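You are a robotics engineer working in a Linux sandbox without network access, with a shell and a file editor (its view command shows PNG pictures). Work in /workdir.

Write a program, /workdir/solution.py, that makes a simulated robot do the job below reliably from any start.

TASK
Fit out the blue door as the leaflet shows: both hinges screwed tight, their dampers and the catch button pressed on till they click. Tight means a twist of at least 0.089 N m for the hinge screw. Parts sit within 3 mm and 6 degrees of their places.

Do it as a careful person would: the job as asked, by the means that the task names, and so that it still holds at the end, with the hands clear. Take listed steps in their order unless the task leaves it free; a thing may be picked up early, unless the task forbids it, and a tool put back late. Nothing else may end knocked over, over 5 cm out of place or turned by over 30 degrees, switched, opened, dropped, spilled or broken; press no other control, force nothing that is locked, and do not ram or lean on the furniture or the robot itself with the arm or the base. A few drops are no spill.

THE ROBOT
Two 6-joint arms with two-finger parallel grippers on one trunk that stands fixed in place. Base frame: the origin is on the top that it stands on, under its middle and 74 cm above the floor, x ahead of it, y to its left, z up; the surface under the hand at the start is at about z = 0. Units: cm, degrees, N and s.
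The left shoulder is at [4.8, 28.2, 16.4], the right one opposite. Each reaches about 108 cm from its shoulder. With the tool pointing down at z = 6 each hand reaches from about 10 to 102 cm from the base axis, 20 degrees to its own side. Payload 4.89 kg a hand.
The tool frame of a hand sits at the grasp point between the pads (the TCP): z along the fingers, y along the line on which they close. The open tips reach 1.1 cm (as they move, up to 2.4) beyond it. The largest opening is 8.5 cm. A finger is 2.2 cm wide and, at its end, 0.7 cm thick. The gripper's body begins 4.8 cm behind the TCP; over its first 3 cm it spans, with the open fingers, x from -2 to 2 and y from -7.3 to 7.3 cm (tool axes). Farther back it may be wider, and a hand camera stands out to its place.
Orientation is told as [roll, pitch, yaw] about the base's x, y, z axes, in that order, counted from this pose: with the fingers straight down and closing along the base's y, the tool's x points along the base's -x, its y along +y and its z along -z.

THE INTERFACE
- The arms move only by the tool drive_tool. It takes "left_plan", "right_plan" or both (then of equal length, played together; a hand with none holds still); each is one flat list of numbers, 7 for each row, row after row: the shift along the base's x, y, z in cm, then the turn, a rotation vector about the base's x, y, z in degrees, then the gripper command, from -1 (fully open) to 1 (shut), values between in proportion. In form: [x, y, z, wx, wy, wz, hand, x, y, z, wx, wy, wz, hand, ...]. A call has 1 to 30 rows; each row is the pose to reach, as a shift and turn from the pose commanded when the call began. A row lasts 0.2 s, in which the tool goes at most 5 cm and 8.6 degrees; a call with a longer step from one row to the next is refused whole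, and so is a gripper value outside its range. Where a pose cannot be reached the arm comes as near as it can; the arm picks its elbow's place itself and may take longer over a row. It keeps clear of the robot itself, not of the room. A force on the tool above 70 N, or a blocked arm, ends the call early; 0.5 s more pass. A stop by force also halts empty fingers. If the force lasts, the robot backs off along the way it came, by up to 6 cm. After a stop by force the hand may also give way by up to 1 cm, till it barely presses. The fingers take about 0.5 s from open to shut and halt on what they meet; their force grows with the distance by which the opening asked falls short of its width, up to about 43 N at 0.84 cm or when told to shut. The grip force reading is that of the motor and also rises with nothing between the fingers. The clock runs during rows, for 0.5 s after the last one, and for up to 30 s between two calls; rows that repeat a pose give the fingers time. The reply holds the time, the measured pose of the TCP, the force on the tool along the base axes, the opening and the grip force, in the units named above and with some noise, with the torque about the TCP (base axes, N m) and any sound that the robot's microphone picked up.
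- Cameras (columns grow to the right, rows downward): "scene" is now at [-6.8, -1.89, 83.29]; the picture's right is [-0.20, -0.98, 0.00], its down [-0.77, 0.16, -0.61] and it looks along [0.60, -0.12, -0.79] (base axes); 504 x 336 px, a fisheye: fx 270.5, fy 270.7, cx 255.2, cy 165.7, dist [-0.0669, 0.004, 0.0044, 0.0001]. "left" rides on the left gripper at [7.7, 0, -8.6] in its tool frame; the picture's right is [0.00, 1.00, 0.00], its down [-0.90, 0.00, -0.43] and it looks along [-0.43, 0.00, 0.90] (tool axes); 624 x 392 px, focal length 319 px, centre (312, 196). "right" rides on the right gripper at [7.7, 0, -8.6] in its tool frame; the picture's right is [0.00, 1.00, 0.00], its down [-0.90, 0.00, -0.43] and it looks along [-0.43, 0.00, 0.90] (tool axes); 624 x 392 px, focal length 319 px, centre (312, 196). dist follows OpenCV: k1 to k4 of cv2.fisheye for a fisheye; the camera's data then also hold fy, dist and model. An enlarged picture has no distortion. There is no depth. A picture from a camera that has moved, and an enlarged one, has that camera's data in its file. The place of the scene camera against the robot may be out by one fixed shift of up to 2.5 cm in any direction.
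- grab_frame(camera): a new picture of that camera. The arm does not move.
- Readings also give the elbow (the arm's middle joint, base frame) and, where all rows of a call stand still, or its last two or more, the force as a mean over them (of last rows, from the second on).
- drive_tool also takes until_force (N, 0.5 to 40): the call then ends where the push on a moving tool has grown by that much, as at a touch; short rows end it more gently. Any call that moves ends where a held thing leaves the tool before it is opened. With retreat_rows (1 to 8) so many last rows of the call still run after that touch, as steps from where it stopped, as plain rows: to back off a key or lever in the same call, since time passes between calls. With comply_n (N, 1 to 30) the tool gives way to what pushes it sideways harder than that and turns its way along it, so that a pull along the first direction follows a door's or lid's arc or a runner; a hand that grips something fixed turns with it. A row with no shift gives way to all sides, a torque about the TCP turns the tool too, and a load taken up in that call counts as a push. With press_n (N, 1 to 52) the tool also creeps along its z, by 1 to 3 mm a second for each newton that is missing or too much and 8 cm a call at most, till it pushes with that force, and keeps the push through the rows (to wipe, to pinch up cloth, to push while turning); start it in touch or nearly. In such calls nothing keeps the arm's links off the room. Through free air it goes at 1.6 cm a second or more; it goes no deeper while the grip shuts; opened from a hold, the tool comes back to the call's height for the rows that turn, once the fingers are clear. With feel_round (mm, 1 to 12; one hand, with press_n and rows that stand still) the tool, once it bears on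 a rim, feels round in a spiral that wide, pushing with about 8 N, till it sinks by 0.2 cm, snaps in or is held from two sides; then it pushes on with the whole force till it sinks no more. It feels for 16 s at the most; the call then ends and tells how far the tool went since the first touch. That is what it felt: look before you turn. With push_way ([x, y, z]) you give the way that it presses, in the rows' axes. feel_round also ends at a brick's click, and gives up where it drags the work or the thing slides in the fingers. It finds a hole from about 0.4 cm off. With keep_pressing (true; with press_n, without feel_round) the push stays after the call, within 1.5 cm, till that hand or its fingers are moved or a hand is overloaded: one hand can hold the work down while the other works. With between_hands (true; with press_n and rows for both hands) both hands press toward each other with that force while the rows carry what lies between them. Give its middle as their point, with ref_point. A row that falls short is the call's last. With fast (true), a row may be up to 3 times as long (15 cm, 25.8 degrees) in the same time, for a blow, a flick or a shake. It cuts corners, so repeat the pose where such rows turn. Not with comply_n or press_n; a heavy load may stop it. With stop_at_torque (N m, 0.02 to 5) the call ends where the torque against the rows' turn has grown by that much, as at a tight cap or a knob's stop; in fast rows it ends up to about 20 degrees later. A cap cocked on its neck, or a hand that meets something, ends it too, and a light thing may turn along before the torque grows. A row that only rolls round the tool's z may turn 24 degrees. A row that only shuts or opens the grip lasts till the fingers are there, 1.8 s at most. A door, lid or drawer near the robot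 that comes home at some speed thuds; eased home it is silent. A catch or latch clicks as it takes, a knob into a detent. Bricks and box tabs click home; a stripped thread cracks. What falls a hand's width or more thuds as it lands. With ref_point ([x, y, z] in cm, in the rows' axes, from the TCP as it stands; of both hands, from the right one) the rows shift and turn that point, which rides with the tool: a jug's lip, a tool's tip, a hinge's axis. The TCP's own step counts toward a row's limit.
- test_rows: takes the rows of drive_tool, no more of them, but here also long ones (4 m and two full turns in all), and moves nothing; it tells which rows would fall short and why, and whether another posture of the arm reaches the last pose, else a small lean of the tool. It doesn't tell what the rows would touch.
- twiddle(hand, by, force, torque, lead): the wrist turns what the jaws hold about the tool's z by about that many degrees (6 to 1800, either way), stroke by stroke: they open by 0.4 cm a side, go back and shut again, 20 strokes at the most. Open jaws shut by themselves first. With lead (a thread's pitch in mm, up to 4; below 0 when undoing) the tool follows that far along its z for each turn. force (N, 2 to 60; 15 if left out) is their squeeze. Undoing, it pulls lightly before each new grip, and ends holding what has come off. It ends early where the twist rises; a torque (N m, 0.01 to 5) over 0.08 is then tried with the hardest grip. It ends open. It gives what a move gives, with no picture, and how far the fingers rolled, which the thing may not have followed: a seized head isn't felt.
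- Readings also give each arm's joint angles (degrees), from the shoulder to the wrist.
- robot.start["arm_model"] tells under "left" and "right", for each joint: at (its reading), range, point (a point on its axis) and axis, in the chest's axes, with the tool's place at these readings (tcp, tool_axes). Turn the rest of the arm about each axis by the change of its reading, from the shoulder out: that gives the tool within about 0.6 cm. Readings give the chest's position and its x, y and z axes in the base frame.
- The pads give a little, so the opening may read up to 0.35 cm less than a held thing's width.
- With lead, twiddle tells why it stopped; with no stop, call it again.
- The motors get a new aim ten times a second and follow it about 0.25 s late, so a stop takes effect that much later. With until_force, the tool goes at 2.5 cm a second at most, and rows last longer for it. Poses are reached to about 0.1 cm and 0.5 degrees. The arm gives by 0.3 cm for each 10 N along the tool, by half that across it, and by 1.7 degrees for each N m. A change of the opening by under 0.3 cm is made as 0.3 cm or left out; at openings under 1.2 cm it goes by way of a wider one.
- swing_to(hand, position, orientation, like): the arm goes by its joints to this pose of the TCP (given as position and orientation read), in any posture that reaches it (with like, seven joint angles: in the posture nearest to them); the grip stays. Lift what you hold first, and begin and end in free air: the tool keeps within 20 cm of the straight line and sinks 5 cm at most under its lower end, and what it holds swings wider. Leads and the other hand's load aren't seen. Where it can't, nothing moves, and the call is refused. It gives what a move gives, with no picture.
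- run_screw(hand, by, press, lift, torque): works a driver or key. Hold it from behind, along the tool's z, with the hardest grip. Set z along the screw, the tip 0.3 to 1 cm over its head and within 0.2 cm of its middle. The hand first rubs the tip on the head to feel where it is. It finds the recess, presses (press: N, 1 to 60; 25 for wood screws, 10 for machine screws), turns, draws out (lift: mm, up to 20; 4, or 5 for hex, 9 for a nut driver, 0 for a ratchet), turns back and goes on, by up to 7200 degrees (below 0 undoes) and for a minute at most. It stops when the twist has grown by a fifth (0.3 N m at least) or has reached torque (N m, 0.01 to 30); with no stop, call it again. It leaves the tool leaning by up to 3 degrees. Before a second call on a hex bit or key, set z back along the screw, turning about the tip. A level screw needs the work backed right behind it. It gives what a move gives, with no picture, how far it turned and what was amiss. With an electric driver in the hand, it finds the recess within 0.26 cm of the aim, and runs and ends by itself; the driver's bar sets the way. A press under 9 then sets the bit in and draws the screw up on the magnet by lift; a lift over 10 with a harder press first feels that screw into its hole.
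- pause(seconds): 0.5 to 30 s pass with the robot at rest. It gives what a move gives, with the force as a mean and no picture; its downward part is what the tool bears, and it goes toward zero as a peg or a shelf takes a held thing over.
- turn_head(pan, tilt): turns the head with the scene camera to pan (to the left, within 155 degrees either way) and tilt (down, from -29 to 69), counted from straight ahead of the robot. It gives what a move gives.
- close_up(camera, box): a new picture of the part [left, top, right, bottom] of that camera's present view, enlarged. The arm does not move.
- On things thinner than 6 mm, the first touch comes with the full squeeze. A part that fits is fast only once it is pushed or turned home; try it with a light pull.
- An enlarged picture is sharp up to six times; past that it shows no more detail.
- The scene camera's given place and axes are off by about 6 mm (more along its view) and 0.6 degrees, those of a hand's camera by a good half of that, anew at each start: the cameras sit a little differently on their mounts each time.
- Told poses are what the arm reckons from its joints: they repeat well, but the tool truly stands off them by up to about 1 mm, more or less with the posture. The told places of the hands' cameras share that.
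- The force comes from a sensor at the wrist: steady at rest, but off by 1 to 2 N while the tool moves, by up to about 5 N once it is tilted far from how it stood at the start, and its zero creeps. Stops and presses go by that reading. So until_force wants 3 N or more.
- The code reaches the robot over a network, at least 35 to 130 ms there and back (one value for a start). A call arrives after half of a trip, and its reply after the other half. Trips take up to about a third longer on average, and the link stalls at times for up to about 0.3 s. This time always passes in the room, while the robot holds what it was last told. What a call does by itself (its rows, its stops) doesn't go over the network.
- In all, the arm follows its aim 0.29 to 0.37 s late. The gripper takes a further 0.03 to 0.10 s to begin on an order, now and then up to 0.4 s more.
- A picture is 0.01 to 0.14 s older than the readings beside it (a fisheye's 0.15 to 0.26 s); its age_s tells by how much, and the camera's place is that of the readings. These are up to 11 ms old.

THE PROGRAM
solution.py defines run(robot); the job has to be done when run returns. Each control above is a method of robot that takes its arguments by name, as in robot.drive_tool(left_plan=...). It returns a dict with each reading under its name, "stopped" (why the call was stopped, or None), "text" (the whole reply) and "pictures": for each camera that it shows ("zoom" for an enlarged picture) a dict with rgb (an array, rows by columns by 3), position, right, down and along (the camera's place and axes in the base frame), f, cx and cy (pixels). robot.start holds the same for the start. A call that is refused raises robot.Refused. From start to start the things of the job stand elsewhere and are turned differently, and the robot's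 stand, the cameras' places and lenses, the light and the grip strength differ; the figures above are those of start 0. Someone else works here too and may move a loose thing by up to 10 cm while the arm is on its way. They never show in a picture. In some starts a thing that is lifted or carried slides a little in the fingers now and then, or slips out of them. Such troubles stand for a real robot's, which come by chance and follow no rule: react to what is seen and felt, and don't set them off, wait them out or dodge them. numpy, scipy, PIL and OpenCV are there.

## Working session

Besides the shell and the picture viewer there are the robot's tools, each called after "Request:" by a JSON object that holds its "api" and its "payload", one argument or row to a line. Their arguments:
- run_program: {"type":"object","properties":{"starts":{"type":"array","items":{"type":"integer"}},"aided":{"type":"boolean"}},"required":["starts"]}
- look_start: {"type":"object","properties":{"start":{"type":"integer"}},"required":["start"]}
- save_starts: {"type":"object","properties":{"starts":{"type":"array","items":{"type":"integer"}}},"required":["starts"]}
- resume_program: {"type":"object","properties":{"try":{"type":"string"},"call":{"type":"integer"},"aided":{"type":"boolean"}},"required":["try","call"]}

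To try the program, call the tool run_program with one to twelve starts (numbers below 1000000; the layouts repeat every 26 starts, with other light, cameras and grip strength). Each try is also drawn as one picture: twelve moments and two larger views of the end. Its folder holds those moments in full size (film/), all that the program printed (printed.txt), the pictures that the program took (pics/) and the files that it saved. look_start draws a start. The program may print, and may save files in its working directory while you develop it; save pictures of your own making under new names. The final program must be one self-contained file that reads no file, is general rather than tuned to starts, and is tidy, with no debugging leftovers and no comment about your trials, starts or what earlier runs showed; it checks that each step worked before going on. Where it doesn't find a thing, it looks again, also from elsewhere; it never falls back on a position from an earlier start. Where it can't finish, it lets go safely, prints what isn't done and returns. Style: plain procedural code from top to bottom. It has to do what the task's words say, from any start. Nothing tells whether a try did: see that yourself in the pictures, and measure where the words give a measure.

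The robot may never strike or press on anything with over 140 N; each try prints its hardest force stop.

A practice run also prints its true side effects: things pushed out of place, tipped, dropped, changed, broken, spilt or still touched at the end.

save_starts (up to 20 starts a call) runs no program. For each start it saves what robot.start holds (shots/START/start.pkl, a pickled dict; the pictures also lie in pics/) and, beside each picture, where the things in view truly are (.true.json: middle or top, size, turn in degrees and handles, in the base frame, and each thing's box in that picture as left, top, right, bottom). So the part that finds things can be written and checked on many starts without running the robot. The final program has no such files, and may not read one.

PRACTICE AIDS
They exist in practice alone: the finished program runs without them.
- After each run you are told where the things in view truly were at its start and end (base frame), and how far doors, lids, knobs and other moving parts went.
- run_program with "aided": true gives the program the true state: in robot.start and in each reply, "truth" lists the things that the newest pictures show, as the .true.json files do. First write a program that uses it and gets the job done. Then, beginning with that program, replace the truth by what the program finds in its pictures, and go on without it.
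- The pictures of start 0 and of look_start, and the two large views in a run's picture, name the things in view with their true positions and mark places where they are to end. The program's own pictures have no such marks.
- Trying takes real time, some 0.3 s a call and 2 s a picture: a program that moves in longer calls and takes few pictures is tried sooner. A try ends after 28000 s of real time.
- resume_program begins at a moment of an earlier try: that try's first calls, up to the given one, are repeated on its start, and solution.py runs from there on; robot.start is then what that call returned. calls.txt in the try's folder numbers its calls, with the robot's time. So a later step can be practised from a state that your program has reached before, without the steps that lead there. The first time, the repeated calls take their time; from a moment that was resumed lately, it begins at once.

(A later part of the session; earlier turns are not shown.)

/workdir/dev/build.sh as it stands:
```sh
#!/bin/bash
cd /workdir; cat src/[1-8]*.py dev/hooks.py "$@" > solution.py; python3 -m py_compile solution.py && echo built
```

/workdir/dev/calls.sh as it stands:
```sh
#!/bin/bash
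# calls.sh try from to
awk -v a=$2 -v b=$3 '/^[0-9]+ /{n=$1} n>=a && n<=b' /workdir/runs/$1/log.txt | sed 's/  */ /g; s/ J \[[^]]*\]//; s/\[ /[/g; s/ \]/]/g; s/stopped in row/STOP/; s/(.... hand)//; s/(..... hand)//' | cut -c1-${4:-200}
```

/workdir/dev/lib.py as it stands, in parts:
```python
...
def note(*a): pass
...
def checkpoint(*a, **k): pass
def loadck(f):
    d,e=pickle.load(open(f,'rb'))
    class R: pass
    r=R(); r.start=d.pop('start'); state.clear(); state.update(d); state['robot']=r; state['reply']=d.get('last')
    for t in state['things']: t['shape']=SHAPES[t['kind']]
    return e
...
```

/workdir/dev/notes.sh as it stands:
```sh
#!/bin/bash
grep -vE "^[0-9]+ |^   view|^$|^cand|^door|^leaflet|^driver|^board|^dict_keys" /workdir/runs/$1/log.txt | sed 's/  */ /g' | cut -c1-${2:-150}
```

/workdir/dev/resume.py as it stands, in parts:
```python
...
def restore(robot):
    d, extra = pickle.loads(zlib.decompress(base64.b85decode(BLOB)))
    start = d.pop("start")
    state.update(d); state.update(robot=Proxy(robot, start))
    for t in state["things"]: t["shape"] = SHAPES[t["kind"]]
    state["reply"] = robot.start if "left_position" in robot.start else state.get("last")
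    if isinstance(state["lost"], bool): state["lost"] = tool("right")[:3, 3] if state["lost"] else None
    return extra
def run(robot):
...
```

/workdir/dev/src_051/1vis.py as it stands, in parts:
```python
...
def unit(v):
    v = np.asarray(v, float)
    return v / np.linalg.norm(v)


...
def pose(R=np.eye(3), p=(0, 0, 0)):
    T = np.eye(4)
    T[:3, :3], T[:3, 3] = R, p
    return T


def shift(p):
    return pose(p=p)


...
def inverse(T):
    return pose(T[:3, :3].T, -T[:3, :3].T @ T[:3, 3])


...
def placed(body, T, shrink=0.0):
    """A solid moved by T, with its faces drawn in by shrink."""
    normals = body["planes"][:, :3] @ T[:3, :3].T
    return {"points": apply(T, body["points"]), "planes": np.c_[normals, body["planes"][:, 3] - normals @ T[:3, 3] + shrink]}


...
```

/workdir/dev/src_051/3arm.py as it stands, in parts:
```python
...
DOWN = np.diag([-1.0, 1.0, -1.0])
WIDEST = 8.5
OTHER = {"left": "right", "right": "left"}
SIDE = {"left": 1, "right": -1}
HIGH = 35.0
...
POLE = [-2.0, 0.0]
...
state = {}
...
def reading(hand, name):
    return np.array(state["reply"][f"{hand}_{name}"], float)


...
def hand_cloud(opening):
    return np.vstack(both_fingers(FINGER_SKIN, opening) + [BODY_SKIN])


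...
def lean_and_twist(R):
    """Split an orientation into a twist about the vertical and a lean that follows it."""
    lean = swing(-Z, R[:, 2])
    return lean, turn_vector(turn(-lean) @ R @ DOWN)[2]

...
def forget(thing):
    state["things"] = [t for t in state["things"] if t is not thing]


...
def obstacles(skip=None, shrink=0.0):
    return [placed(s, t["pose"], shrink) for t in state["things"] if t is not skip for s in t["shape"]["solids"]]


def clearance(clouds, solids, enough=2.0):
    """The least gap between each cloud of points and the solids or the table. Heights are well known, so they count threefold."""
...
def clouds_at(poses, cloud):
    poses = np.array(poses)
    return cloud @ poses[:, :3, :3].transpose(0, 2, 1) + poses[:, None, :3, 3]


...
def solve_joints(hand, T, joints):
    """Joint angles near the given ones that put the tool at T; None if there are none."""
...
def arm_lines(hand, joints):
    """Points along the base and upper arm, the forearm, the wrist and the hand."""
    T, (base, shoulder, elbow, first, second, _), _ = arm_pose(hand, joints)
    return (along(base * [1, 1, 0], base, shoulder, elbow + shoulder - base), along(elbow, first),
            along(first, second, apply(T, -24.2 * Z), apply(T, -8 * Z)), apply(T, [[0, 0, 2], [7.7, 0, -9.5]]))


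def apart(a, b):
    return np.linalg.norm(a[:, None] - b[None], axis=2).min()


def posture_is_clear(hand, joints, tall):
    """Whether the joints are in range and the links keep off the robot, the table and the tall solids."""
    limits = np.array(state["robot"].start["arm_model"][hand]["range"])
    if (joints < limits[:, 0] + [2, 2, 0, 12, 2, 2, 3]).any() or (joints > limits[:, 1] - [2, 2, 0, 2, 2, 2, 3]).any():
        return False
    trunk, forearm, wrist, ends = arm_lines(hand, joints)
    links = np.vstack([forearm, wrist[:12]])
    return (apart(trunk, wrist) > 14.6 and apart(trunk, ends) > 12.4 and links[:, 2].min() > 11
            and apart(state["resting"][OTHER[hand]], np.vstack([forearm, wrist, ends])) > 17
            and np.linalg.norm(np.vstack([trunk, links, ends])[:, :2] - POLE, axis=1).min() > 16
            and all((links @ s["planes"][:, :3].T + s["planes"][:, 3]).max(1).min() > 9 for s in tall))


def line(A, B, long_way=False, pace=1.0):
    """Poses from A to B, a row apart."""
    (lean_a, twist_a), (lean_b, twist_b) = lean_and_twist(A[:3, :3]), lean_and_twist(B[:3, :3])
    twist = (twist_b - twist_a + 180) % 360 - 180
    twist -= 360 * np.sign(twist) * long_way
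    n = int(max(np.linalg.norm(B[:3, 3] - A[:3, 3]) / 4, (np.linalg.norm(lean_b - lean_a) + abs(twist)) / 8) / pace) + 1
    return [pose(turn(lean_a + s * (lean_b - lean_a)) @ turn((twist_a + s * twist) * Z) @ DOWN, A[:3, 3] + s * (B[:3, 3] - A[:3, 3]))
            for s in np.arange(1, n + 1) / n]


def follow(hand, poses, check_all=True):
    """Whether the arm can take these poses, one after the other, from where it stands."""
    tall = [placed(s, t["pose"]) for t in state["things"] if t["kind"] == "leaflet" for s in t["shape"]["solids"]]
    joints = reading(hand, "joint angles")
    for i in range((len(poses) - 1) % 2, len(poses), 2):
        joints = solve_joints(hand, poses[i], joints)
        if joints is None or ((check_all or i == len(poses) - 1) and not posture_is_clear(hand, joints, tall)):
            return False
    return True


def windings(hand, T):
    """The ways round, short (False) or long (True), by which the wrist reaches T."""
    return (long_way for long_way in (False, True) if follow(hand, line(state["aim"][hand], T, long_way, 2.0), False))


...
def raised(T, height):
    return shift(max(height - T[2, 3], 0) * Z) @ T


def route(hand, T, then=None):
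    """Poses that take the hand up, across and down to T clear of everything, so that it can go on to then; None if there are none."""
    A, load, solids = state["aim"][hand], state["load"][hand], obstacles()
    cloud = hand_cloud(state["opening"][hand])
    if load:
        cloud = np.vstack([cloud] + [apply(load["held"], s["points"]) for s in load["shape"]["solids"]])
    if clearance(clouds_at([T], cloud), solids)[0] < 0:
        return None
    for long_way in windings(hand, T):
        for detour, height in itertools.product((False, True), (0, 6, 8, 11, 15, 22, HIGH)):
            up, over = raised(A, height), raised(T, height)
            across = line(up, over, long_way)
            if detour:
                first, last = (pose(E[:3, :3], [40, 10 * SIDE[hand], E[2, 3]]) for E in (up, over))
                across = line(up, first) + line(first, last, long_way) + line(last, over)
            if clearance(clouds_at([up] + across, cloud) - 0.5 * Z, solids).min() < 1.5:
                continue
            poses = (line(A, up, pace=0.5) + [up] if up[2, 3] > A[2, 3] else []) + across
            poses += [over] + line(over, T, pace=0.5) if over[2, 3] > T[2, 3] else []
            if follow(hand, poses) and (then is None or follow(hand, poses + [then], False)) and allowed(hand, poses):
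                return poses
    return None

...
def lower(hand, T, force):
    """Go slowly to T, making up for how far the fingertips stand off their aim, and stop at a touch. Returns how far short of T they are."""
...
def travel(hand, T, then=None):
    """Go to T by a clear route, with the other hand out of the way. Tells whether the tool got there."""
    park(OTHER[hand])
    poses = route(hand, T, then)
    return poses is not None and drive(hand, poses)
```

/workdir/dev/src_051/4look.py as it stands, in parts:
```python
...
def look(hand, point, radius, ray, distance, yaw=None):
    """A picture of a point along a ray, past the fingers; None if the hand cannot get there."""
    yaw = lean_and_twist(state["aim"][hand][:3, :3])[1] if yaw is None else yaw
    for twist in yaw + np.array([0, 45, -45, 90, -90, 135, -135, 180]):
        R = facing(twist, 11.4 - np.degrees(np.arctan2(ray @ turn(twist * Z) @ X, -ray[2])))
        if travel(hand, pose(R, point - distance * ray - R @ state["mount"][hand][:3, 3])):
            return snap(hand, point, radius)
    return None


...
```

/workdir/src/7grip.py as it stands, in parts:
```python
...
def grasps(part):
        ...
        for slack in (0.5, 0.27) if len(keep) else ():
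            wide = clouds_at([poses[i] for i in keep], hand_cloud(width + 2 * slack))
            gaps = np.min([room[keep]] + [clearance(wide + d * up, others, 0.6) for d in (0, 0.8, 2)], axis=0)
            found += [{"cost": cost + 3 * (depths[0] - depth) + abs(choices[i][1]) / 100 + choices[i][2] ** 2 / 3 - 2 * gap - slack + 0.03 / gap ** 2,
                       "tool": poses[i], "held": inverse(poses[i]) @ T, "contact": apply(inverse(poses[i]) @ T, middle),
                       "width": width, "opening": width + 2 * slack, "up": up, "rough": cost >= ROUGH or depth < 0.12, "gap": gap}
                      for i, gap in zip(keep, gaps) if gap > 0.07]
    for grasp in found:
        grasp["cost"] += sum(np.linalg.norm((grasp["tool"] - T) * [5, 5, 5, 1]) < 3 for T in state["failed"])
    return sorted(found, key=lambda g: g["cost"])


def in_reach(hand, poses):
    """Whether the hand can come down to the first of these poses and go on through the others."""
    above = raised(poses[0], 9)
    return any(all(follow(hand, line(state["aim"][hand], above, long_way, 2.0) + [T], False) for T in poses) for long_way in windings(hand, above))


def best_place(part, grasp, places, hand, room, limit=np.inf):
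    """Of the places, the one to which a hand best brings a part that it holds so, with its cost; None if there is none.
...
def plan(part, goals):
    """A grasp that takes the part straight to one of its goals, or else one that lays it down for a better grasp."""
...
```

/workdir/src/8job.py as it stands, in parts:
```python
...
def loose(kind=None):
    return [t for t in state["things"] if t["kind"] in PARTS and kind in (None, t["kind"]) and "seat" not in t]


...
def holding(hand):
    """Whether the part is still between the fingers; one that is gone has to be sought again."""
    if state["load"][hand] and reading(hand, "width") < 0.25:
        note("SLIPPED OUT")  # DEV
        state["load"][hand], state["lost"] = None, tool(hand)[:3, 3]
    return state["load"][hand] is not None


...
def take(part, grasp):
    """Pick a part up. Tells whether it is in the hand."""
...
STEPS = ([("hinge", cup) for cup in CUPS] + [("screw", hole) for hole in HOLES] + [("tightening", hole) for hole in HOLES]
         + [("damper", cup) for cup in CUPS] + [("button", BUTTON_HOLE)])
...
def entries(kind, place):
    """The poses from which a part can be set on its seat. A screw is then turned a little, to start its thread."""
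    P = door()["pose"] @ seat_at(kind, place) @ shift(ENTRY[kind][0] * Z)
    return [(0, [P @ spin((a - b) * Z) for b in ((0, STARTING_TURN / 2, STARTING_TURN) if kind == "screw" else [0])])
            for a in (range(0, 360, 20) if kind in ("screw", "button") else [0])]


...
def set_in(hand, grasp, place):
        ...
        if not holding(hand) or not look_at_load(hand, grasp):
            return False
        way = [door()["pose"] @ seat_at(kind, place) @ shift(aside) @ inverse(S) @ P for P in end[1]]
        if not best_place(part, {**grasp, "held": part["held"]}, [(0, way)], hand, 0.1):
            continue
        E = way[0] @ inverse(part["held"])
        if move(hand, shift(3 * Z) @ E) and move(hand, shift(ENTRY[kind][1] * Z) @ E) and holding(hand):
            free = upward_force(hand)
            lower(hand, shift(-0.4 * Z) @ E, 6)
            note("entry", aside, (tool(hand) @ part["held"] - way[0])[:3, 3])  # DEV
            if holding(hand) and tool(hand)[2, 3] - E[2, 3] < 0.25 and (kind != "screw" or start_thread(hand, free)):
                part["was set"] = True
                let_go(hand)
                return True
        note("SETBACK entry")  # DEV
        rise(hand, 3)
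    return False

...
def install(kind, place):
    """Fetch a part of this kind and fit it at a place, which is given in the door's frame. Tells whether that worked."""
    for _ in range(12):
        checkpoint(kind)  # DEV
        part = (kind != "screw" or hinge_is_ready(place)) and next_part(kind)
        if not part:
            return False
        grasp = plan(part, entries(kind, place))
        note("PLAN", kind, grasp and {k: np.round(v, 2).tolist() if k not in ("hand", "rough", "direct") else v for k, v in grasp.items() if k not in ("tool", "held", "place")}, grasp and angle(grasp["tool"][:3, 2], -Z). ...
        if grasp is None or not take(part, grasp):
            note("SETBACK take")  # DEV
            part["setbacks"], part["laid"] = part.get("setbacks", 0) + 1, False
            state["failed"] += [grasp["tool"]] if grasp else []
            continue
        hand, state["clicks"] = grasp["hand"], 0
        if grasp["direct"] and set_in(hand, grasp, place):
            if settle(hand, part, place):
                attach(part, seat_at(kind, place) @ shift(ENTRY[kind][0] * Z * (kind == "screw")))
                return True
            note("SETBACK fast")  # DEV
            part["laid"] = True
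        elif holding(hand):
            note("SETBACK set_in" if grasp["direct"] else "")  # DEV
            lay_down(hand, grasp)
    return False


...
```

```bash
cd /workdir && python3 - <<'EOF'
p='src/4look.py'; s=open(p).read()
s=s.replace('''    """A picture of a point along a ray, past the fingers; None if the hand cannot get there."""
    yaw = lean_and_twist(state["aim"][hand][:3, :3])[1] if yaw is None else yaw
''','''    """A picture of a point along a ray, past the fingers; None if the hand cannot get there with room to open and shut."""
    yaw = lean_and_twist(state["aim"][hand][:3, :3])[1] if yaw is None else yaw
    cloud = np.vstack([hand_cloud(0), hand_cloud(WIDEST)])
''').replace('''        if travel(hand, pose(R, point - distance * ray - R @ state["mount"][hand][:3, 3])):
''','''        T = pose(R, point - distance * ray - R @ state["mount"][hand][:3, 3])
        if clearance(clouds_at([T], cloud), obstacles())[0] > 1.2 and travel(hand, T):
''')
open(p,'w').write(s)
EOF
dev/calls.sh 051_start152 274 288 260 | grep -v "view" | sed -E 's/Tq \[[^]]*\]//' ; echo; dev/notes.sh 051_start144 150 | grep -v "^wide\|^pull\|^flange" | sed -n 12,62p
```

```text
275 take_screw r t 356.8 n 14 p [60.51 -25.48 5.69] o [-6.8, 16.2, 71.5] F [0.2, 0.5, 0.4]  w 1.85 g 0.1 | 
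276 take_screw r t 360.3 n 14 p [55.95 -22.91 5.07] o [-0.4, 45.1, 134.1] F [-0.2, 0.8, -1.3]  w 1.85 g 0.0 | 
hover [0.001 0.009 0.] 0.8 share 0.59
278 take_screw r t 361.7 n 3 p [55.96 -22.9 4.35] o [-0.4, 45.1, 134.6] F [-0.4, 0.4, -1.0]  w 1.85 g 0.0 | 
279 take_screw r t 365.8 n 17 {'until_force': 5} p [56.01 -22.98 2.58] o [-0.4, 45.1, 134.6] F [-0.1, 1.0, -1.2]  w 1.85 g 0.0 | 
280 take_screw r t 367.2 n 3 p [56.01 -22.97 2.58] o [-0.4, 45.1, 134.6] F [-0.2, 1.1, -0.7]  w 0.92 g 41.5 | 
281 take_screw r t 368.7 n 4 p [56. -22.95 5.13] o [-0.4, 45.1, 134.6] F [-0.6, 0.7, -1.6]  w 0.92 g 41.7 | 
SETBACK set_in
283 lay_screw r t 372.7 n 15 p [48.18 -19.49 8.04] o [-18.4, 1.0, 68.3] F [0.0, -0.2, 0.0]  w 0.92 g 41.8 | 
284 lay_screw r t 376.4 n 15 p [38.43 -15.24 7.97] o [21.1, 8.6, -13.3] F [1.7, -1.7, 0.7]  w 0.92 g 42.7 | 
285 lay_screw r t 379.9 n 14 p [31.92 -12.38 6.04] o [-0.8, 45.2, -70.9] F [3.1, -2.0, 0.9]  w 0.92 g 41.5 | 
286 lay_screw r t 383.8 n 24 {'until_force': 4} p [32.01 -12.36 4.43] o [-0.8, 45.2, -70.9] F [3.1, -2.4, 0.8]  w 0.92 g 42.3 | STOP 17 : the force on the tool changed by as much as was asked; the commanded pose now lies on the row's line,
287 lay_screw r t 385.3 n 3 p [32. -12.36 4.42] o [-0.8, 45.2, -70.9] F [2.9, -2.6, 0.3]  w 1.58 g 0.1 | 
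288 lay_screw r t 386.8 n 4 p [31.99 -12.35 7.4] o [-0.8, 45.2, -70.9] F [2.9, -2.5, -0.2]  w 1.58 g 0.1 | 
CHECKPOINT 288 screw real 505 cpu 65

located button [ 36.974 -23.587 1.866] from [ 37. -23.6 1.2] tilt 0.0 share 0.43
located screw [ 47.756 -17.222 1.257] from [ 47.4 -17.4 1.2] tilt 79.0 share 0.37
track screw board [-0.012 -0.021 0.39 ] [] share 0.52
located screw [ 30.045 -15.466 1.257] from [ 29.8 -15.2 1.2] tilt 79.0 share 0.41
track screw board [-0. 0.067 -0.159] [] share 0.75
located screw [ 35.776 -28.404 1.257] from [ 35.6 -28.8 1.2] tilt 79.0 share 0.34
track screw board [0. 0. 0.] [] share 0.00
located screw [ 34.543 -18.949 1. ] from [ 34.6 -18.6 1.2] tilt 80.0 share 0.42
track screw board [-0.071 -0.054 -0.002] [] share 0.08
CHECKPOINT 188 hinge real 204 cpu 21
NOREACH 194 left hand would fall short: row 29 (row 29: the arm would meet the robot's body; short by 2.6 cm and 0.0 degrees; no clear posture reaches
NOREACH 195 left hand would fall short: row 29 (row 29: the arm would meet the robot's body; short by 2.6 cm and 0.0 degrees; no clear posture reaches
NOREACH 196 left hand would fall short: row 29 (row 29: the arm would meet the robot's body; short by 2.6 cm and 0.0 degrees; no clear posture reaches
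NOREACH 197 left hand would fall short: row 29 (row 29: the arm would meet the robot's body; short by 2.6 cm and 0.0 degrees; no clear posture reaches
NOREACH 198 left hand would fall short: row 30 (row 30: the arm would meet the robot's body; short by 2.7 cm and 0.0 degrees; no clear posture reaches
NOREACH 199 left hand would fall short: row 28, 29, 30 (row 28: the arm would meet the robot's body; short by 0.9 cm and 0.0 degrees; no clear posture
NOREACH 200 left hand would fall short: row 29, 30 (row 29: the arm would meet the robot's body; short by 2.0 cm and 0.0 degrees; no clear posture rea
located hinge [27.729 47.874 1.226] from [27.73 47.888 1.209] tilt 25.0 share 0.70
PLAN hinge {'cost': -1.52, 'contact': [0.0, -0.0, 2.0], 'width': 1.4, 'opening': 2.4, 'up': [-0.22, 0.21, 0.95], 'rough': False, 'gap': 0.6, 'hand': '
hover [0.037 0.073 0. ] 0.1 share 0.73
SETBACK set_in
CHECKPOINT 228 hinge real 289 cpu 28
located hinge [30.577 29.609 2.414] from [30.606 29.604 2.431] tilt 0.0 share 0.67
PLAN hinge {'cost': -1.62, 'contact': [0.0, -0.0, 2.0], 'width': 1.4, 'opening': 2.4, 'up': [-0.0, 0.0, 1.0], 'rough': False, 'gap': 0.6, 'hand': 'lef
hover [0. 0.008 0. ] 0.1 share 0.78
track door [ 0.006 -0.014 -0.011] [] share 0.61
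load hinge [-0.007 0.003 0.002] [ 0.263 -0.023 0.009] share 0.69 plain 0.69
entry [0. 0. 0.] [-0.035 0.017 0.107]
CHECKPOINT 256 fast real 355 cpu 36
track door [ 0.002 -0.019 -0.019] [] share 0.41
measured hinge [-0.035 0.041 0.095] [-0.301 0.09 -0.121] share 0.68
CHECKPOINT 268 hinge real 372 cpu 37
located hinge [27.242 48.318 1.134] from [27.207 48.455 1.236] tilt 21.0 share 0.66
PLAN hinge {'cost': -1.52, 'contact': [-0.0, 0.0, 2.0], 'width': 1.4, 'opening': 2.4, 'up': [-0.15, 0.15, 0.98], 'rough': False, 'gap': 0.6, 'hand': '
hover [-0.005 0.04 0. ] 0.0 share 0.72
SETBACK set_in
CHECKPOINT 299 hinge real 467 cpu 44
located hinge [26.92 48.628 1.072] from [26.828 48.726 1.148] tilt 18.0 share 0.67
PLAN hinge {'cost': -1.52, 'contact': [0.0, -0.0, 2.0], 'width': 1.4, 'opening': 2.4, 'up': [-0.05, 0.04, 1.0], 'rough': False, 'gap': 0.6, 'hand': 'l
SETBACK take
CHECKPOINT 311 hinge real 507 cpu 50
located hinge [26.931 48.61 1.068] from [26.92 48.628 1.072] tilt 18.0 share 0.72
PLAN hinge {'cost': -1.52, 'contact': [0.0, -0.0, 2.0], 'width': 1.4, 'opening': 2.4, 'up': [-0.05, 0.05, 1.0], 'rough': False, 'gap': 0.6, 'hand': 'l
hover [0.038 0.053 0. ] 0.1 share 0.75
SETBACK set_in
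CHECKPOINT 342 hinge real 599 cpu 56
located hinge [26.914 48.746 0.999] from [26.906 48.815 1.067] tilt 19.0 share 0.67
PLAN hinge {'cost': -1.52, 'contact': [-0.0, -0.0, 2.0], 'width': 1.4, 'opening': 2.4, 'up': [-0.0, 0.0, 1.0], 'rough': False, 'gap': 0.6, 'hand': 'le
hover [-0.002 0.017 0. ] 0.1 share 0.74
SETBACK set_in
CHECKPOINT 374 hinge real 685 cpu 63
```

```bash
cd /workdir && dev/calls.sh 051_start144 205 228 260 | grep -v "view" | sed -E 's/Tq \[[^]]*\]//' | cut -c1-220; dev/notes.sh 051_start144 150 | grep -v "^wide\|^pull\|^flange" | sed -n 63,80p
```

```text
206 see_hinge l t 217.2 n 7 p [38.8 42.47 12.86] o [-0.1, 34.2, 0.0] F [-0.4, 0.5, -1.2]  w 8.53 g 0.1 | 
located hinge [27.729 47.874 1.226] from [27.73 47.888 1.209] tilt 25.0 share 0.70
PLAN hinge {'cost': -1.52, 'contact': [0.0, -0.0, 2.0], 'width': 1.4, 'opening': 2.4, 'up': [-0.22, 0.21, 0.95], 'rough': False, 'gap': 0.6, 'hand': 'left', 'direct': True} 20.0
208 take_hinge l t 222.2 n 3 p [38.79 42.47 12.86] o [-0.1, 34.2, 0.0] F [-0.1, 0.6, -1.2]  w 2.35 g 0.1 | 
210 take_hinge l t 226.6 n 18 p [32.69 46.31 9.26] o [16.5, 2.9, 119.3] F [0.7, 0.0, -0.6]  w 2.35 g 0.0 | 
211 take_hinge l t 230.9 n 18 p [27.32 49.71 6.09] o [18.2, -9.5, -137.2] F [1.5, 0.6, 0.3]  w 2.35 g 0.1 | 
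hover [0.037 0.073 0.] 0.1 share 0.73
213 take_hinge l t 232.4 n 3 p [27.55 49.64 5.4] o [18.2, -9.5, -137.2] F [1.0, 0.5, 0.6]  w 2.35 g 0.0 | 
214 take_hinge l t 236.5 n 17 {'until_force': 5} p [27.9 49.29 3.73] o [18.2, -9.5, -137.2] F [1.0, 0.6, 0.4]  w 2.35 g 0.0 | 
215 take_hinge l t 238.0 n 3 p [27.9 49.3 3.74] o [18.2, -9.5, -137.2] F [0.9, 1.1, 0.2]  w 1.51 g 44.6 | 
216 take_hinge l t 239.5 n 4 p [27.31 49.84 6.11] o [18.2, -9.5, -137.2] F [1.3, 0.3, -1.3]  w 1.51 g 44.3 | 
SETBACK set_in
217 lay_hinge l t 241.4 n 4 p [27.33 49.78 9.08] o [18.2, -9.5, -137.2] F [0.8, 0.4, -1.2]  w 1.51 g 45.0 | 
218 lay_hinge l t 243.3 n 4 p [27.31 49.79 12.14] o [18.2, -9.5, -137.2] F [0.9, 0.5, -1.2]  w 1.51 g 44.6 | 
219 lay_hinge l t 245.0 n 4 p [27.33 49.78 15.08] o [18.2, -9.5, -137.2] F [0.9, 0.7, -1.3]  w 1.51 g 44.7 | 
220 lay_hinge l t 246.6 n 4 p [27.36 49.8 18.09] o [18.2, -9.5, -137.2] F [1.0, 0.8, -1.2]  w 1.47 g 45.0 | 
221 lay_hinge l t 251.9 n 23 {'until_force': 4} p [27.37 49.8 15.65] o [18.2, -9.5, -137.2] F [1.2, 0.8, -0.1]  w 1.47 g 44.7 | 
222 lay_hinge l t 257.4 n 24 {'until_force': 4} p [27.39 49.75 13.14] o [18.2, -9.5, -137.2] F [1.0, 0.5, -0.5]  w 1.47 g 45.0 | 
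223 lay_hinge l t 262.9 n 24 {'until_force': 4} p [27.4 49.81 10.59] o [18.2, -9.5, -137.2] F [1.1, 0.6, -0.3]  w 1.47 g 44.5 | 
224 lay_hinge l t 268.2 n 23 {'until_force': 4} p [27.44 49.82 8.07] o [18.2, -9.5, -137.2] F [1.4, 0.4, -0.1]  w 1.47 g 44.8 | 
225 lay_hinge l t 273.6 n 23 {'until_force': 4} p [27.35 49.86 5.61] o [18.2, -9.5, -137.2] F [1.0, 0.8, -0.5]  w 1.47 g 45.4 | 
226 lay_hinge l t 277.8 n 23 {'until_force': 4} p [27.36 49.78 3.75] o [18.2, -9.5, -137.2] F [1.2, 0.8, 0.6]  w 1.47 g 44.8 | STOP 19 : the force on the tool changed by as much as was asked; the commanded pose now lies 
227 lay_hinge l t 279.1 n 3 p [27.36 49.77 3.75] o [18.2, -9.5, -137.2] F [1.0, 0.4, 0.4]  w 2.21 g 0.1 | 
228 lay_hinge l t 280.6 n 4 p [27.36 49.75 6.69] o [18.2, -9.5, -137.2] F [1.0, 0.5, -0.4]  w 2.21 g 0.1 | 
CHECKPOINT 228 hinge real 289 cpu 28
located hinge [26.878 48.753 1.008] from [26.923 48.753 0.989] tilt 19.0 share 0.71
PLAN hinge {'cost': -1.52, 'contact': [-0.0, -0.0, 2.0], 'width': 1.4, 'opening': 2.4, 'up': [-0.0, 0.0, 1.0], 'rough': False, 'gap': 0.6, 'hand': 'le
SETBACK take
CHECKPOINT 385 hinge real 727 cpu 70
located hinge [26.895 48.759 1.027] from [26.878 48.753 1.008] tilt 19.0 share 0.73
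PLAN hinge {'cost': -1.19, 'contact': [-0.0, -0.0, 2.0], 'width': 1.4, 'opening': 2.4, 'up': [-0.0, 0.0, 1.0], 'rough': False, 'gap': 0.6, 'hand': 'le
hover [ 0.026 -0.014 0. ] 0.1 share 0.71
track door [-0.002 -0.02 0.014] [0.0] share 0.64
load hinge [ 0.003 0.019 -0.002] [ 1.146 0.486 -0.204] share 0.69 plain 0.69
entry [0. 0. 0.] [0.02 0.036 0.103]
CHECKPOINT 412 fast real 788 cpu 77
track door [ 0.332 -0.285 -0.008] [0.0] share 0.35
measured hinge [ 0.008 -0.01 0.072] [-0.337 -0.088 -0.251] share 0.64
CHECKPOINT 422 screw real 796 cpu 78
located screw [ 30.074 -15.479 1.257] from [ 30.045 -15.466 1.257] tilt 79.0 share 0.42
track screw board [-0. 0.004 0.06 ] [] share 0.31
PLAN screw {'cost': -1.55, 'contact': [-0.0, -0.0, 2.18], 'width': 0.88, 'opening': 1.88, 'up': [0.0, 0.0, 1.0], 'rough': False, 'gap': 0.57, 'hand': 
hover [-0.018 -0.004 0. ] 0.3 share 0.53
```

```bash
cd /workdir && cat dev/planlib.py | head -30; cat > dev/t_route.py <<'EOF'
import sys,re
exec(open('/workdir/dev/lib.py').read())
def logline(r,n):
    for l in open('/workdir/runs/%s/log.txt'%r):
        m=re.match(r'(\d+) (\w*) (\w) t (\S+) n (\d+) (.*?)p \[(.*?)\] o \[(.*?)\] F \[(.*?)\] Tq \[(.*?)\] w (\S+) g (\S+) J \[(.*?)\]',l)
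        if m and int(m[1])==n:
            hand={'l':'left','r':'right'}[m[3]]
            T=pose(Rotation.from_euler('xyz',eval(m[8]),degrees=True).as_matrix()@DOWN,np.array(m[7].split(),float))
            return hand,T,np.array(m[13].split(),float),float(m[11])
def setat(r,n):
    hand,T,J,w=logline(r,n); state['aim'][hand]=T; state['reply'][hand+'_joint angles']=J; state['opening'][hand]=w; return hand
def allowed(hand,poses): return True
def why(hand,poses):
    tall = [placed(s, t["pose"]) for t in state["things"] if t["kind"] == "leaflet" for s in t["shape"]["solids"]]
    joints = reading(hand, "joint angles"); limits = np.array(state["robot"].start["arm_model"][hand]["range"])
    for i,P in enumerate(poses):
        joints=solve_joints(hand,P,joints)
        if joints is None: print(i,'no ik'); return
        trunk, forearm, wrist, ends = arm_lines(hand, joints); links = np.vstack([forearm, wrist[:12]])
        if not posture_is_clear(hand,joints,tall):
            print(i,len(poses),P[:3,3],joints.round(),'tw %.1f te %.1f z %.1f other %.1f pole %.1f leaf %.1f'%(apart(trunk, wrist),apart(trunk, ends),links[:, 2].min(),apart(state["resting"][OTHER[hand]], np.vstack([forearm, wrist, ends])),np.linalg.norm(np.vstack([trunk, links, ends])[:, :2] - POLE, axis=1).min(),min((links @ s["planes"][:, :3].T + s["planes"][:, 3]).max(1).min() for s in tall))); return
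    print('ok')
if __name__=='__main__':
    r,ck,n0,n1,kind,step=sys.argv[1],sys.argv[2],int(sys.argv[3]),int(sys.argv[4]),sys.argv[5],int(sys.argv[6])
    loadck(glob.glob('/workdir/runs/%s/ck%04d*'%(r,int(ck)))[0])
    hand=setat(r,n0); _,T,_,_=logline(r,n1)
    part=min(loose(kind),key=lambda p:np.linalg.norm(p['pose'][:3,3]-T[:3,3])); place=STEPS[step][1]
    g=plan(part,entries(kind,place)); print(g['tool'][:3,3],lean_and_twist(g['tool'][:3,:3]),g['direct'])
    setat(r,n1); forget(part); part['held']=g['held']; state['load'][hand]=part; state['opening'][hand]=0
    print(reading(hand,'joint angles'),np.array(state["robot"].start["arm_model"][hand]["range"]).T)
    end=best_place(part,g,entries(kind,place),hand,0.1)
    print('end',end is not None)
    if end:
        E=end[1][0]@inverse(part['held']); H=shift(3.5 * Z - 3.5 * unit(E[:3, 0] * [1, 1, 0])) @ E
        print(H[:3,3],lean_and_twist(H[:3,:3]),list(windings(hand,H)))
        A=state['aim'][hand]
        for lw in windings(hand,H):
            for h in (8,22,HIGH):
                up,over=raised(A,h),raised(H,h)
                why(hand,line(A,up)+line(up,over,lw)+line(over,H))
                first, last = (pose(E[:3, :3], [40, 10 * SIDE[hand], E[2, 3]]) for E in (up, over))
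                why(hand,line(A,up)+line(up, first) + line(first, last, lw) + line(last, over)+line(over,H))
        print(route(hand,H,end[1][-1]@inverse(part['held'])) is not None)
EOF
export OMP_NUM_THREADS=1; python3 dev/t_route.py 051_start144 188 206 216 hinge 0;  python3 dev/t_route.py 051_start152 260 268 281 screw 2
```

```text
from lib import *
F=pickle.load(open('/workdir/data/tmp/fixed.pkl','rb')); L={k:pickle.load(open('/workdir/data/tmp/loc_%s.pkl'%k,'rb')) for k in PARTS}
s=pickle.load(open('/workdir/shots/0/start.pkl','rb'))
class R: start=s
state.update(robot=R,reply=dict(s),things=[],failed=[],aim={},resting={},offset=dict.fromkeys(SIDE,np.zeros(3)))
for h in SIDE:
    J=solve_joints(h,rest_pose(h),reading(h,'joint angles')); state['reply'][h+'_joint angles']=J; state['aim'][h]=rest_pose(h); state['resting'][h]=np.vstack(arm_lines(h,J))
def show(g): return 'none' if g is None else '%s %s w%.2f gap %.2f lean %.0f>%.0f tilt %.0f'%(g['hand'][0],'dir' if g['direct'] else 'LAY',g['width'],g['gap'],angle(g['tool'][:3,2],-Z),angle((g['place']@inverse(g['held']))[:3,2],-Z),angle(g['place'][:3,2],Z))
def scene(l):
    r=RUNS[l]; state['things']=[]
    for k,T in F[r].items(): add_thing(k,T)
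    parts={}
    for k in PARTS:
        for (rr,i),(T,sh) in L[k].items():
            if rr==r and sh>.25: parts[i]=add_thing(k,T)
    return F[r]['door'],parts
def topview(c,rad,extra=()):
    S=200/rad; im=np.full((400,400,3),255,np.uint8)
    def px(p): return np.int32(np.c_[200-(p[:,1]-c[1])*S,200-(p[:,0]-c[0])*S])
    for t in state['things']:
        for s in t['shape']['solids']:
            cv2.polylines(im,[cv2.convexHull(px(apply(t['pose'],s['points'])))],True,(0,0,255) if t['kind'] in PARTS else (200,100,0))
    for e in extra:
        for u in px(e): cv2.circle(im,tuple(map(int,u)),1,(0,150,0))
    return im
[27.895 49.217  3.705] (array([-19.593,  -5.651,   0.   ]), np.float64(-135.59432091316708)) True
[-73. -31.   0. 153. 105.  79. 150.] [[-170.  -95.    0.    2.  -66. -170. -175.]
 [ 170.  112.    0.  164.  273.  170.  175.]]
end False
[ 55.986 -22.948   2.601] (array([-31.987, -31.652,   0.   ]), np.float64(134.69842935473653)) True
[  24.   28.    0.  125.  174.  131. -119.] [[-170.  -95.    0.    2.  -66. -170. -175.]
 [ 170.  112.    0.  164.  273.  170.  175.]]
end True
[46.742  5.801  8.05 ] (array([ -5.893, -33.485,   0.   ]), np.float64(-9.981580298769051)) [False]
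ok
ok
ok
ok
ok
ok
True
```

```bash
cd /workdir && python3 - <<'EOF'
p='src/3arm.py'; s=open(p).read()
s=s.replace('''def line(A, B, long_way=False, pace=1.0):
    """Poses from A to B, a row apart."""''','''def line(A, B, winding=0, pace=1.0):
    """Poses from A to B, a row apart. The hand twists the short way (winding 0), the long way (-1) or by a full turn more (1)."""''')
s=s.replace("twist -= 360 * np.sign(twist) * long_way","twist += np.copysign(360, twist) * winding")
s=s.replace('''    """The ways round, short (False) or long (True), by which the wrist reaches T."""
    return (long_way for long_way in (False, True) if''','''    """The ways round by which the wrist reaches T."""
    return (winding for winding in (0, -1, 1) if''')
s=s.replace("long_way","winding")
open(p,'w').write(s)
p='src/7grip.py'; s=open(p).read()
s=s.replace("long_way","winding")
open(p,'w').write(s)
EOF
grep -n "long_way" src/*; export OMP_NUM_THREADS=1; python3 dev/t_route.py 051_start144 188 206 216 hinge 0 | tail -9; for r in 144 145; do dev/notes.sh 051_start$r 150 | grep -v "^wide\|^pull\|^flange" | awk '/button real/{p=1} p' ; done
```

```text
end True
[44.96  14.301  8.376] (array([ 0.332, -8.402,  0.   ]), np.float64(-177.73628494413825)) [1]
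6 55 [29.308 45.817  8.043] [-63. -37.   0. 153. 103.  77. 115.] tw 16.2 te 18.0 z 31.0 other 37.5 pole 15.5 leaf 36.3
2 68 [29.617 42.596  8.   ] [-58. -39.   0. 154. 101.  75. 164.] tw 15.4 te 17.5 z 30.7 other 38.2 pole 13.3 leaf 35.8
2 61 [27.31  49.84  18.027] [-73. -40.   0. 138.  80.  79. 150.] tw 18.7 te 14.0 z 40.7 other 33.8 pole 15.5 leaf 42.4
2 74 [27.31  49.84  18.027] [-73. -40.   0. 138.  80.  79. 150.] tw 18.7 te 14.0 z 40.7 other 33.8 pole 15.5 leaf 42.4
2 68 [27.31  49.84  16.944] [-73. -40.   0. 139.  82.  79. 150.] tw 18.2 te 14.1 z 39.6 other 33.9 pole 15.6 leaf 41.9
2 81 [27.31  49.84  16.944] [-73. -40.   0. 139.  82.  79. 150.] tw 18.2 te 14.1 z 39.6 other 33.9 pole 15.6 leaf 41.9
False
CHECKPOINT 1456 button real 3246 cpu 240
located button [ 36.971 -23.6 1.867] from [ 36.974 -23.587 1.866] tilt 0.0 share 0.45
PLAN button {'cost': -1.62, 'contact': [-0.0, -0.0, 2.13], 'width': 2.0, 'opening': 3.0, 'up': [0.0, 0.0, 1.0], 'rough': False, 'gap': 0.6, 'hand': 'r
hover [0.057 0.01 0. ] 0.1 share 0.35
track door [-0.006 0.022 0.017] [-1.19, 0.25] share 0.75
load button [ 0.002 -0.02 -0.003] [-1.563 0.923 -0.977] share 0.48 plain 0.47
entry [0. 0. 0.] [ 0.039 -0.056 0.539]
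SETBACK entry
track door [-0.013 0.054 0.017] [-1.19, 0.25] share 0.76
load button [-0.001 -0.012 -0.003] [2.155 0.042 0.529] share 0.52 plain 0.51
entry [0.08 0. 0. ] [0.003 0.009 0.712]
SETBACK entry
track door [-0.008 0.031 0.023] [-1.19, 0.25] share 0.73
load button [-0.002 0.001 -0.003] [-0.208 -0.153 0.192] share 0.51 plain 0.51
entry [-0.08 -0. -0. ] [ 0.041 -0.063 0.546]
SETBACK entry
track door [-0.008 0.045 0.023] [-1.19, 0.25] share 0.73
load button [-0. 0.001 -0.004] [-0.037 -0.001 0.065] share 0.51 plain 0.51
entry [0.15 0. 0. ] [-0.031 0.079 0.799]
SETBACK entry
track door [-0.007 0.029 0.025] [-1.19, 0.25] share 0.71
load button [-0. 0. -0.003] [-0.077 0.018 0.12 ] share 0.52 plain 0.52
entry [-0.15 -0. -0. ] [ 0.076 -0.027 -0.068]
CHECKPOINT 1522 fast real 3382 cpu 258
track door [-0.052 -0.002 0.023] [-1.19, 0.25] share 0.46
measured button [-0.061 0.045 0.008] [-0.596 0.211 -0.156] share 0.37
track door [0.079 0.004 0.011] [-1.19, 0.25] share 0.31
measured button [ 0.005 0.046 -0.02 ] [ 0.565 0.135 -0.159] share 0.38
CHECKPOINT 1553 end real 3441 cpu 259
CHECKPOINT 1173 button real 2651 cpu 183
located button [ 39.19 -22.366 1.866] from [ 39.201 -22.356 1.881] tilt 0.0 share 0.45
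PLAN button {'cost': -1.62, 'contact': [-0.0, -0.0, 2.13], 'width': 2.0, 'opening': 3.0, 'up': [0.0, 0.0, 1.0], 'rough': False, 'gap': 0.6, 'hand': 'r
hover [0.012 0.006 0. ] 0.1 share 0.75
track door [-0.008 0.037 0.01 ] [0.57, 0.2] share 0.81
load button [-0.013 -0.003 -0.003] [2.056 0.217 0.522] share 0.60 plain 0.59
entry [0. 0. 0.] [ 0.029 -0.051 0.577]
SETBACK entry
track door [-0.012 0.037 -0.009] [0.57, 0.2] share 0.84
load button [-0. 0.002 -0.003] [-0.229 -0.154 0.176] share 0.59 plain 0.59
entry [0.08 0. 0. ] [-0.066 0.002 0.588]
SETBACK entry
track door [-0.013 0.046 -0.005] [0.57, 0.2] share 0.83
load button [-0. 0. -0.003] [-0.121 -0.06 -0.005] share 0.61 plain 0.61
entry [-0.08 -0. -0. ] [ 0.069 -0.015 -0.069]
CHECKPOINT 1221 fast real 2752 cpu 208
track door [-0.027 -0. 0.004] [0.57, 0.2] share 0.64
measured button [-0.059 0.01 0.031] [-1.318 1.007 -0.03 ] share 0.40
track door [-0.011 -0. 0.001] [0.57, 0.2] share 0.46
measured button [ 0.026 0.035 -0.016] [-0.387 0.93 0.23 ] share 0.44
CHECKPOINT 1252 end real 2804 cpu 210
```

```bash
cd /workdir && grep -hB1 "^entry" runs/051_start14[45]/log.txt | grep -A1 set_button | sed -E 's/Tq \[[^]]*\]//; s/J \[[^]]*\]//; s/  +/ /g' | cut -c1-190; for r in runs/051_*; do grep -A1 "set_button.*until_force" $r/log.txt | grep "^entry" | sed 's/  */ /g' | tr '\n' ' '; echo; done
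```

```text
1484 set_button r t 2460.0 n 16 {'until_force': 6} p [27.31 4.93 5.2 ] o [0.0, -0.6, -89.1] F [-0.7, -1.9, -0.3] w 1.95 g 45.1 | stopped in row 9 (right hand): the force on the tool changed 
entry [0. 0. 0.] [ 0.039 -0.056 0.539]
--
1493 set_button r t 2468.6 n 16 {'until_force': 6} p [27.33 5.04 5.37] o [1.0, -1.2, -87.5] F [-1.0, -2.2, 0.3] w 1.95 g 44.6 | stopped in row 8 (right hand): the force on the tool changed b
entry [0.08 0. 0. ] [0.003 0.009 0.712]
--
1502 set_button r t 2477.4 n 16 {'until_force': 6} p [27.21 4.93 5.2 ] o [0.9, -0.7, -87.5] F [-0.7, -1.9, -0.6] w 1.95 g 45.0 | stopped in row 9 (right hand): the force on the tool changed 
entry [-0.08 -0. -0. ] [ 0.041 -0.063 0.546]
--
1511 set_button r t 2486.0 n 16 {'until_force': 6} p [27.4 5.07 5.45] o [0.5, -0.6, -87.5] F [-1.2, -1.6, 0.8] w 1.95 g 45.0 | stopped in row 8 (right hand): the force on the tool changed by
entry [0.15 0. 0. ] [-0.031 0.079 0.799]
--
1520 set_button r t 2496.1 n 16 {'until_force': 6} p [27.22 4.95 4.58] o [0.6, -0.8, -87.0] F [-0.9, -2.1, 0.9] w 1.95 g 44.5 | stopped in row 15 (right hand): the force on the tool changed 
entry [-0.15 -0. -0. ] [ 0.076 -0.027 -0.068]
--
1201 set_button r t 1831.0 n 16 {'until_force': 6} p [21.75 -0.06 5.22] o [1.4, 0.4, -88.3] F [0.9, -0.7, 0.6] w 2.0 g 37.0 | stopped in row 9 (right hand): the force on the tool changed by 
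entry [0. 0. 0.] [ 0.029 -0.051 0.577]
--
1210 set_button r t 1839.5 n 16 {'until_force': 6} p [21.8 0. 5.23] o [0.8, 0.2, -88.3] F [1.0, -0.7, 1.3] w 2.0 g 36.7 | stopped in row 9 (right hand): the force on the tool changed by as m
entry [0.08 0. 0. ] [-0.066 0.002 0.588]
--
1219 set_button r t 1849.0 n 16 {'until_force': 6} p [21.76 -0.03 4.57] o [0.9, 0.6, -88.3] F [1.8, -0.4, 1.9] w 2.0 g 36.6 | stopped in row 13 (right hand): the force on the tool changed by
entry [-0.08 -0. -0. ] [ 0.069 -0.015 -0.069]
entry [0. 0. 0.] [ 0.038 0.007 -0.062] 
entry [0. 0. 0.] [-0.004 0.006 -0.06 ] 
entry [0. 0. 0.] [-0.007 -0.04 -0.077] 

entry [0. 0. 0.] [-0.101 -0.046 -0.05 ] 
entry [0. 0. 0.] [ 0.039 -0.056 0.539] entry [0.08 0. 0. ] [0.003 0.009 0.712] entry [-0.08 -0. -0. ] [ 0.041 -0.063 0.546] entry [0.15 0. 0. ] [-0.031 0.079 0.799] entry [-0.15 -0. -0. ] [ 0.076 -0.027 -0.068] 
entry [0. 0. 0.] [ 0.029 -0.051 0.577] entry [0.08 0. 0. ] [-0.066 0.002 0.588] entry [-0.08 -0. -0. ] [ 0.069 -0.015 -0.069] 
entry [0. 0. 0.] [ 0.032 0.012 -0.027] 
entry [0. 0. 0.] [ 0.034 -0.072 -0.081] 
entry [0. 0. 0.] [ 0.038 -0.034 -0.024] 
entry [0. 0. 0.] [ 0.052 -0.003 -0.089] 
entry [0. 0. 0.] [ 0.01 -0.018 -0.074] 
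```

```bash
cd /workdir && python3 - <<'EOF'
p='src/8job.py'; s=open(p).read()
s=s.replace('''            lower(hand, shift(-0.4 * Z) @ E, 6)
''','''            # The first stop may be no more than a bump on the hole's rim.
            if lower(hand, shift(-0.4 * Z) @ E, 6) > 0.65 and holding(hand):
                lower(hand, shift(-0.4 * Z) @ E, 8)
''')
s=s.replace('''    for _ in range(12):
        checkpoint(kind)  # DEV''','''    state["tried"] = []
    for _ in range(12):
        checkpoint(kind)  # DEV''')
s=s.replace('''        if grasp is None or not take(part, grasp):
            note("SETBACK take")  # DEV
            part["setbacks"], part["laid"] = part.get("setbacks", 0) + 1, False
            state["failed"] += [grasp["tool"]] if grasp else []
''','''        state["tried"] += [grasp["tool"]] if grasp else []
        if grasp is None or not take(part, grasp):
            note("SETBACK take")  # DEV
            part["setbacks"], part["laid"] = part.get("setbacks", 0) + 1, False
''')
open(p,'w').write(s)
p='src/7grip.py'; s=open(p).read(); s=s.replace('state["failed"]','state["tried"]'); open(p,'w').write(s)
p='src/4look.py'; s=open(p).read(); s=s.replace('failed=[]','tried=[]'); open(p,'w').write(s)
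p='src/3arm.py'; s=open(p).read()
s=s.replace('''def posture_is_clear(hand, joints, tall):
    """Whether the joints are in range and the links keep off the robot, the table and the tall solids."""''','''def posture_is_clear(hand, joints, tall, slack):
    """Whether the joints are in range and the links keep off the table, the tall solids and, with so much slack, the robot."""''')
s=s.replace('''    return (apart(trunk, wrist) > 14.6 and apart(trunk, ends) > 12.4 and links[:, 2].min() > 11
            and apart(state["resting"][OTHER[hand]], np.vstack([forearm, wrist, ends])) > 17
            and np.linalg.norm(np.vstack([trunk, links, ends])[:, :2] - POLE, axis=1).min() > 16
            and all((links @ s["planes"][:, :3].T + s["planes"][:, 3]).max(1).min() > 9 for s in tall))''','''    gaps = (apart(trunk, wrist) - 14.6, apart(trunk, ends) - 12.4, apart(state["resting"][OTHER[hand]], np.vstack([forearm, wrist, ends])) - 17,
            np.linalg.norm(np.vstack([trunk, links, ends])[:, :2] - POLE, axis=1).min() - 16)
    return min(gaps) > -slack and links[:, 2].min() > 11 and all((links @ s["planes"][:, :3].T + s["planes"][:, 3]).max(1).min() > 9 for s in tall)''')
s=s.replace('''        joints = solve_joints(hand, poses[i], joints)
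        if joints is None or ((check_all or i == len(poses) - 1) and not posture_is_clear(hand, joints, tall)):''','''        joints, last = solve_joints(hand, poses[i], joints), i == len(poses) - 1
        if joints is None or ((check_all or last) and not posture_is_clear(hand, joints, tall, 0 if last else 1.5)):''')
open(p,'w').write(s)
EOF
sed -i 's/posture_is_clear(hand,joints,tall)/posture_is_clear(hand,joints,tall,1.5)/; s/^    hand=setat(r,n0)/    state["tried"]=[]; hand=setat(r,n0)/' dev/t_route.py; sed -i 's/failed=\[\]/tried=[]/' dev/planlib.py; sed -i 's/^    return extra/    state.setdefault("tried", [])\n    return extra/' dev/resume.py
export OMP_NUM_THREADS=1; python3 dev/t_route.py 051_start144 188 206 216 hinge 0 | tail -9; dev/calls.sh 051_start153 462 482 260 | grep -v "view" | sed -E 's/Tq \[[^]]*\]//' | cut -c1-200
```

```text
end True
[44.96  14.301  8.376] (array([ 0.332, -8.402,  0.   ]), np.float64(-177.73628494413825)) [1]
8 55 [29.974 44.476  8.057] [-59. -38.   0. 153. 104.  76. 104.] tw 16.5 te 18.5 z 31.1 other 38.5 pole 14.1 leaf 35.8
2 68 [29.617 42.596  8.   ] [-58. -39.   0. 154. 101.  75. 164.] tw 15.4 te 17.5 z 30.7 other 38.2 pole 13.3 leaf 35.8
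6 61 [28.309 47.828 22.   ] [-68. -43.   0. 133.  75.  78. 132.] tw 20.8 te 14.7 z 44.8 other 33.8 pole 14.4 leaf 43.7
4 74 [28.464 46.218 22.   ] [-66. -44.   0. 133.  74.  77. 156.] tw 20.2 te 14.1 z 44.7 other 34.0 pole 13.2 leaf 43.4
12 68 [28.975 46.487 35.   ] [-64. -41.   0. 113.  59.  77. 120.] tw 29.2 te 22.2 z 48.7 other 35.6 pole 14.2 leaf 49.5
9 81 [29.617 42.596 35.   ] [-58. -42.   0. 114.  58.  75. 164.] tw 28.8 te 21.9 z 48.1 other 37.2 pole 11.5 leaf 48.8
False
463 see_screw r t 595.2 n 6 p [54.11 -40.8 7.65] o [-0.2, 34.4, -60.1] F [-1.7, -1.3, -0.2]  w 0.0 g 36.7 | 
located screw [45.904 -34.793 1.257] from [45.909 -34.788 1.257] tilt 79.0 share 0.49
track screw board [-0.008 -0.013 0.137] [] share 0.57
PLAN screw {'cost': 0.63, 'contact': [-0.91, -0.0, 2.17], 'width': 1.68, 'opening': 2.68, 'up': [0.0, -0.0, 1.0], 'rough': np.True_, 'gap': 0.48, 'hand': 'right', 'direct': False} 0.0
465 take_screw r t 599.6 n 3 p [54.11 -40.81 7.66] o [-0.1, 34.4, -60.1] F [-1.8, -1.4, -0.2]  w 2.68 g 0.0 | 
467 take_screw r t 602.5 n 11 p [49.78 -37.39 6.78] o [-13.2, 5.4, -128.8] F [-0.3, -0.8, -0.7]  w 2.68 g 0.1 | 
468 take_screw r t 605.2 n 10 p [46.66 -34.83 5.96] o [0.1, -0.2, -177.4] F [0.3, -1.4, -0.2]  w 2.68 g 0.0 | 
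hover [0.009 -0.005 0.] 0.1 share 0.71
470 take_screw r t 606.5 n 3 p [46.68 -34.82 5.29] o [0.1, -0.2, -177.3] F [-0.3, -1.6, 0.7]  w 2.68 g 0.0 | 
471 take_screw r t 610.6 n 17 {'until_force': 5} p [46.72 -34.82 3.55] o [0.1, -0.2, -177.3] F [0.0, -1.1, 0.6]  w 2.68 g 0.1 | 
472 take_screw r t 612.0 n 3 p [46.73 -34.82 3.55] o [0.1, -0.2, -177.3] F [-0.1, -1.2, 0.5]  w 2.28 g 0.1 | 
473 take_screw r t 613.3 n 3 p [46.73 -34.82 3.55] o [0.1, -0.2, -177.3] F [0.0, -1.2, 0.7]  w 1.88 g 0.1 | 
474 take_screw r t 614.5 n 3 p [46.96 -34.78 3.82] o [-0.2, 0.1, -177.3] F [-0.9, -1.2, 0.2]  w 1.44 g 0.1 | STOP 2 : the force on the tool passed its limit at 70 N (the readings are from after the st
475 take_screw r t 615.8 n 3 p [46.97 -34.77 3.83] o [-0.2, 0.1, -177.3] F [-0.7, -1.1, 0.4]  w 1.08 g 0.5 | stops so far: 1, the hardest at 70 N
476 take_screw r t 617.4 n 3 p [46.97 -34.78 3.85] o [-0.2, 0.1, -177.3] F [-0.7, -1.1, 0.1]  w 0.6 g 0.0 | stops so far: 1, the hardest at 70 N
477 take_screw r t 618.9 n 3 p [46.96 -34.78 3.92] o [-0.2, 0.1, -177.4] F [0.2, -1.0, 1.5]  w 0.4 g 41.0 | stops so far: 1, the hardest at 70 N
478 take_screw r t 620.4 n 4 p [46.72 -34.78 6.11] o [0.1, 0.0, -177.7] F [0.4, -1.2, -1.0]  w 0.4 g 41.1 | stops so far: 1, the hardest at 70 N

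480 lay_screw r t 624.4 n 16 p [40.05 -28.51 6.11] o [0.1, 0.2, -52.3] F [-0.5, -0.7, -0.6]  w 0.4 g 40.6 | stops so far: 1, the hardest at 70 N
481 lay_screw r t 628.3 n 16 p [33.46 -22.21 6.09] o [0.6, 0.3, 73.3] F [-0.2, -1.8, -0.3]  w 0.4 g 40.4 | stops so far: 1, the hardest at 70 N
482 lay_screw r t 632.0 n 15 p [28.02 -17.11 6.14] o [0.0, -0.1, 175.1] F [0.7, -0.6, -0.1]  w 0.4 g 40.4 | stops so far: 1, the hardest at 70 N
```

```bash
cd /workdir && python3 - <<'EOF'
p='src/3arm.py'; s=open(p).read()
s=s.replace('''        for detour, height in itertools.product((False, True), (0, 6, 8, 11, 15, 22, HIGH)):''','''        for detour, height in itertools.product((None, (40, 10 * SIDE[hand]), (40, 45 * SIDE[hand])), (0, 6, 8, 11, 15, 22, HIGH)):''')
s=s.replace('''(pose(E[:3, :3], [40, 10 * SIDE[hand], E[2, 3]]) for E in (up, over))''','''(pose(E[:3, :3], [*detour, E[2, 3]]) for E in (up, over))''')
open(p,'w').write(s)
EOF
export OMP_NUM_THREADS=1; python3 dev/t_route.py 051_start144 188 206 216 hinge 0 | tail -1; dev/build.sh; cp solution.py dev/sol_054.py
```

```text
False
built
```

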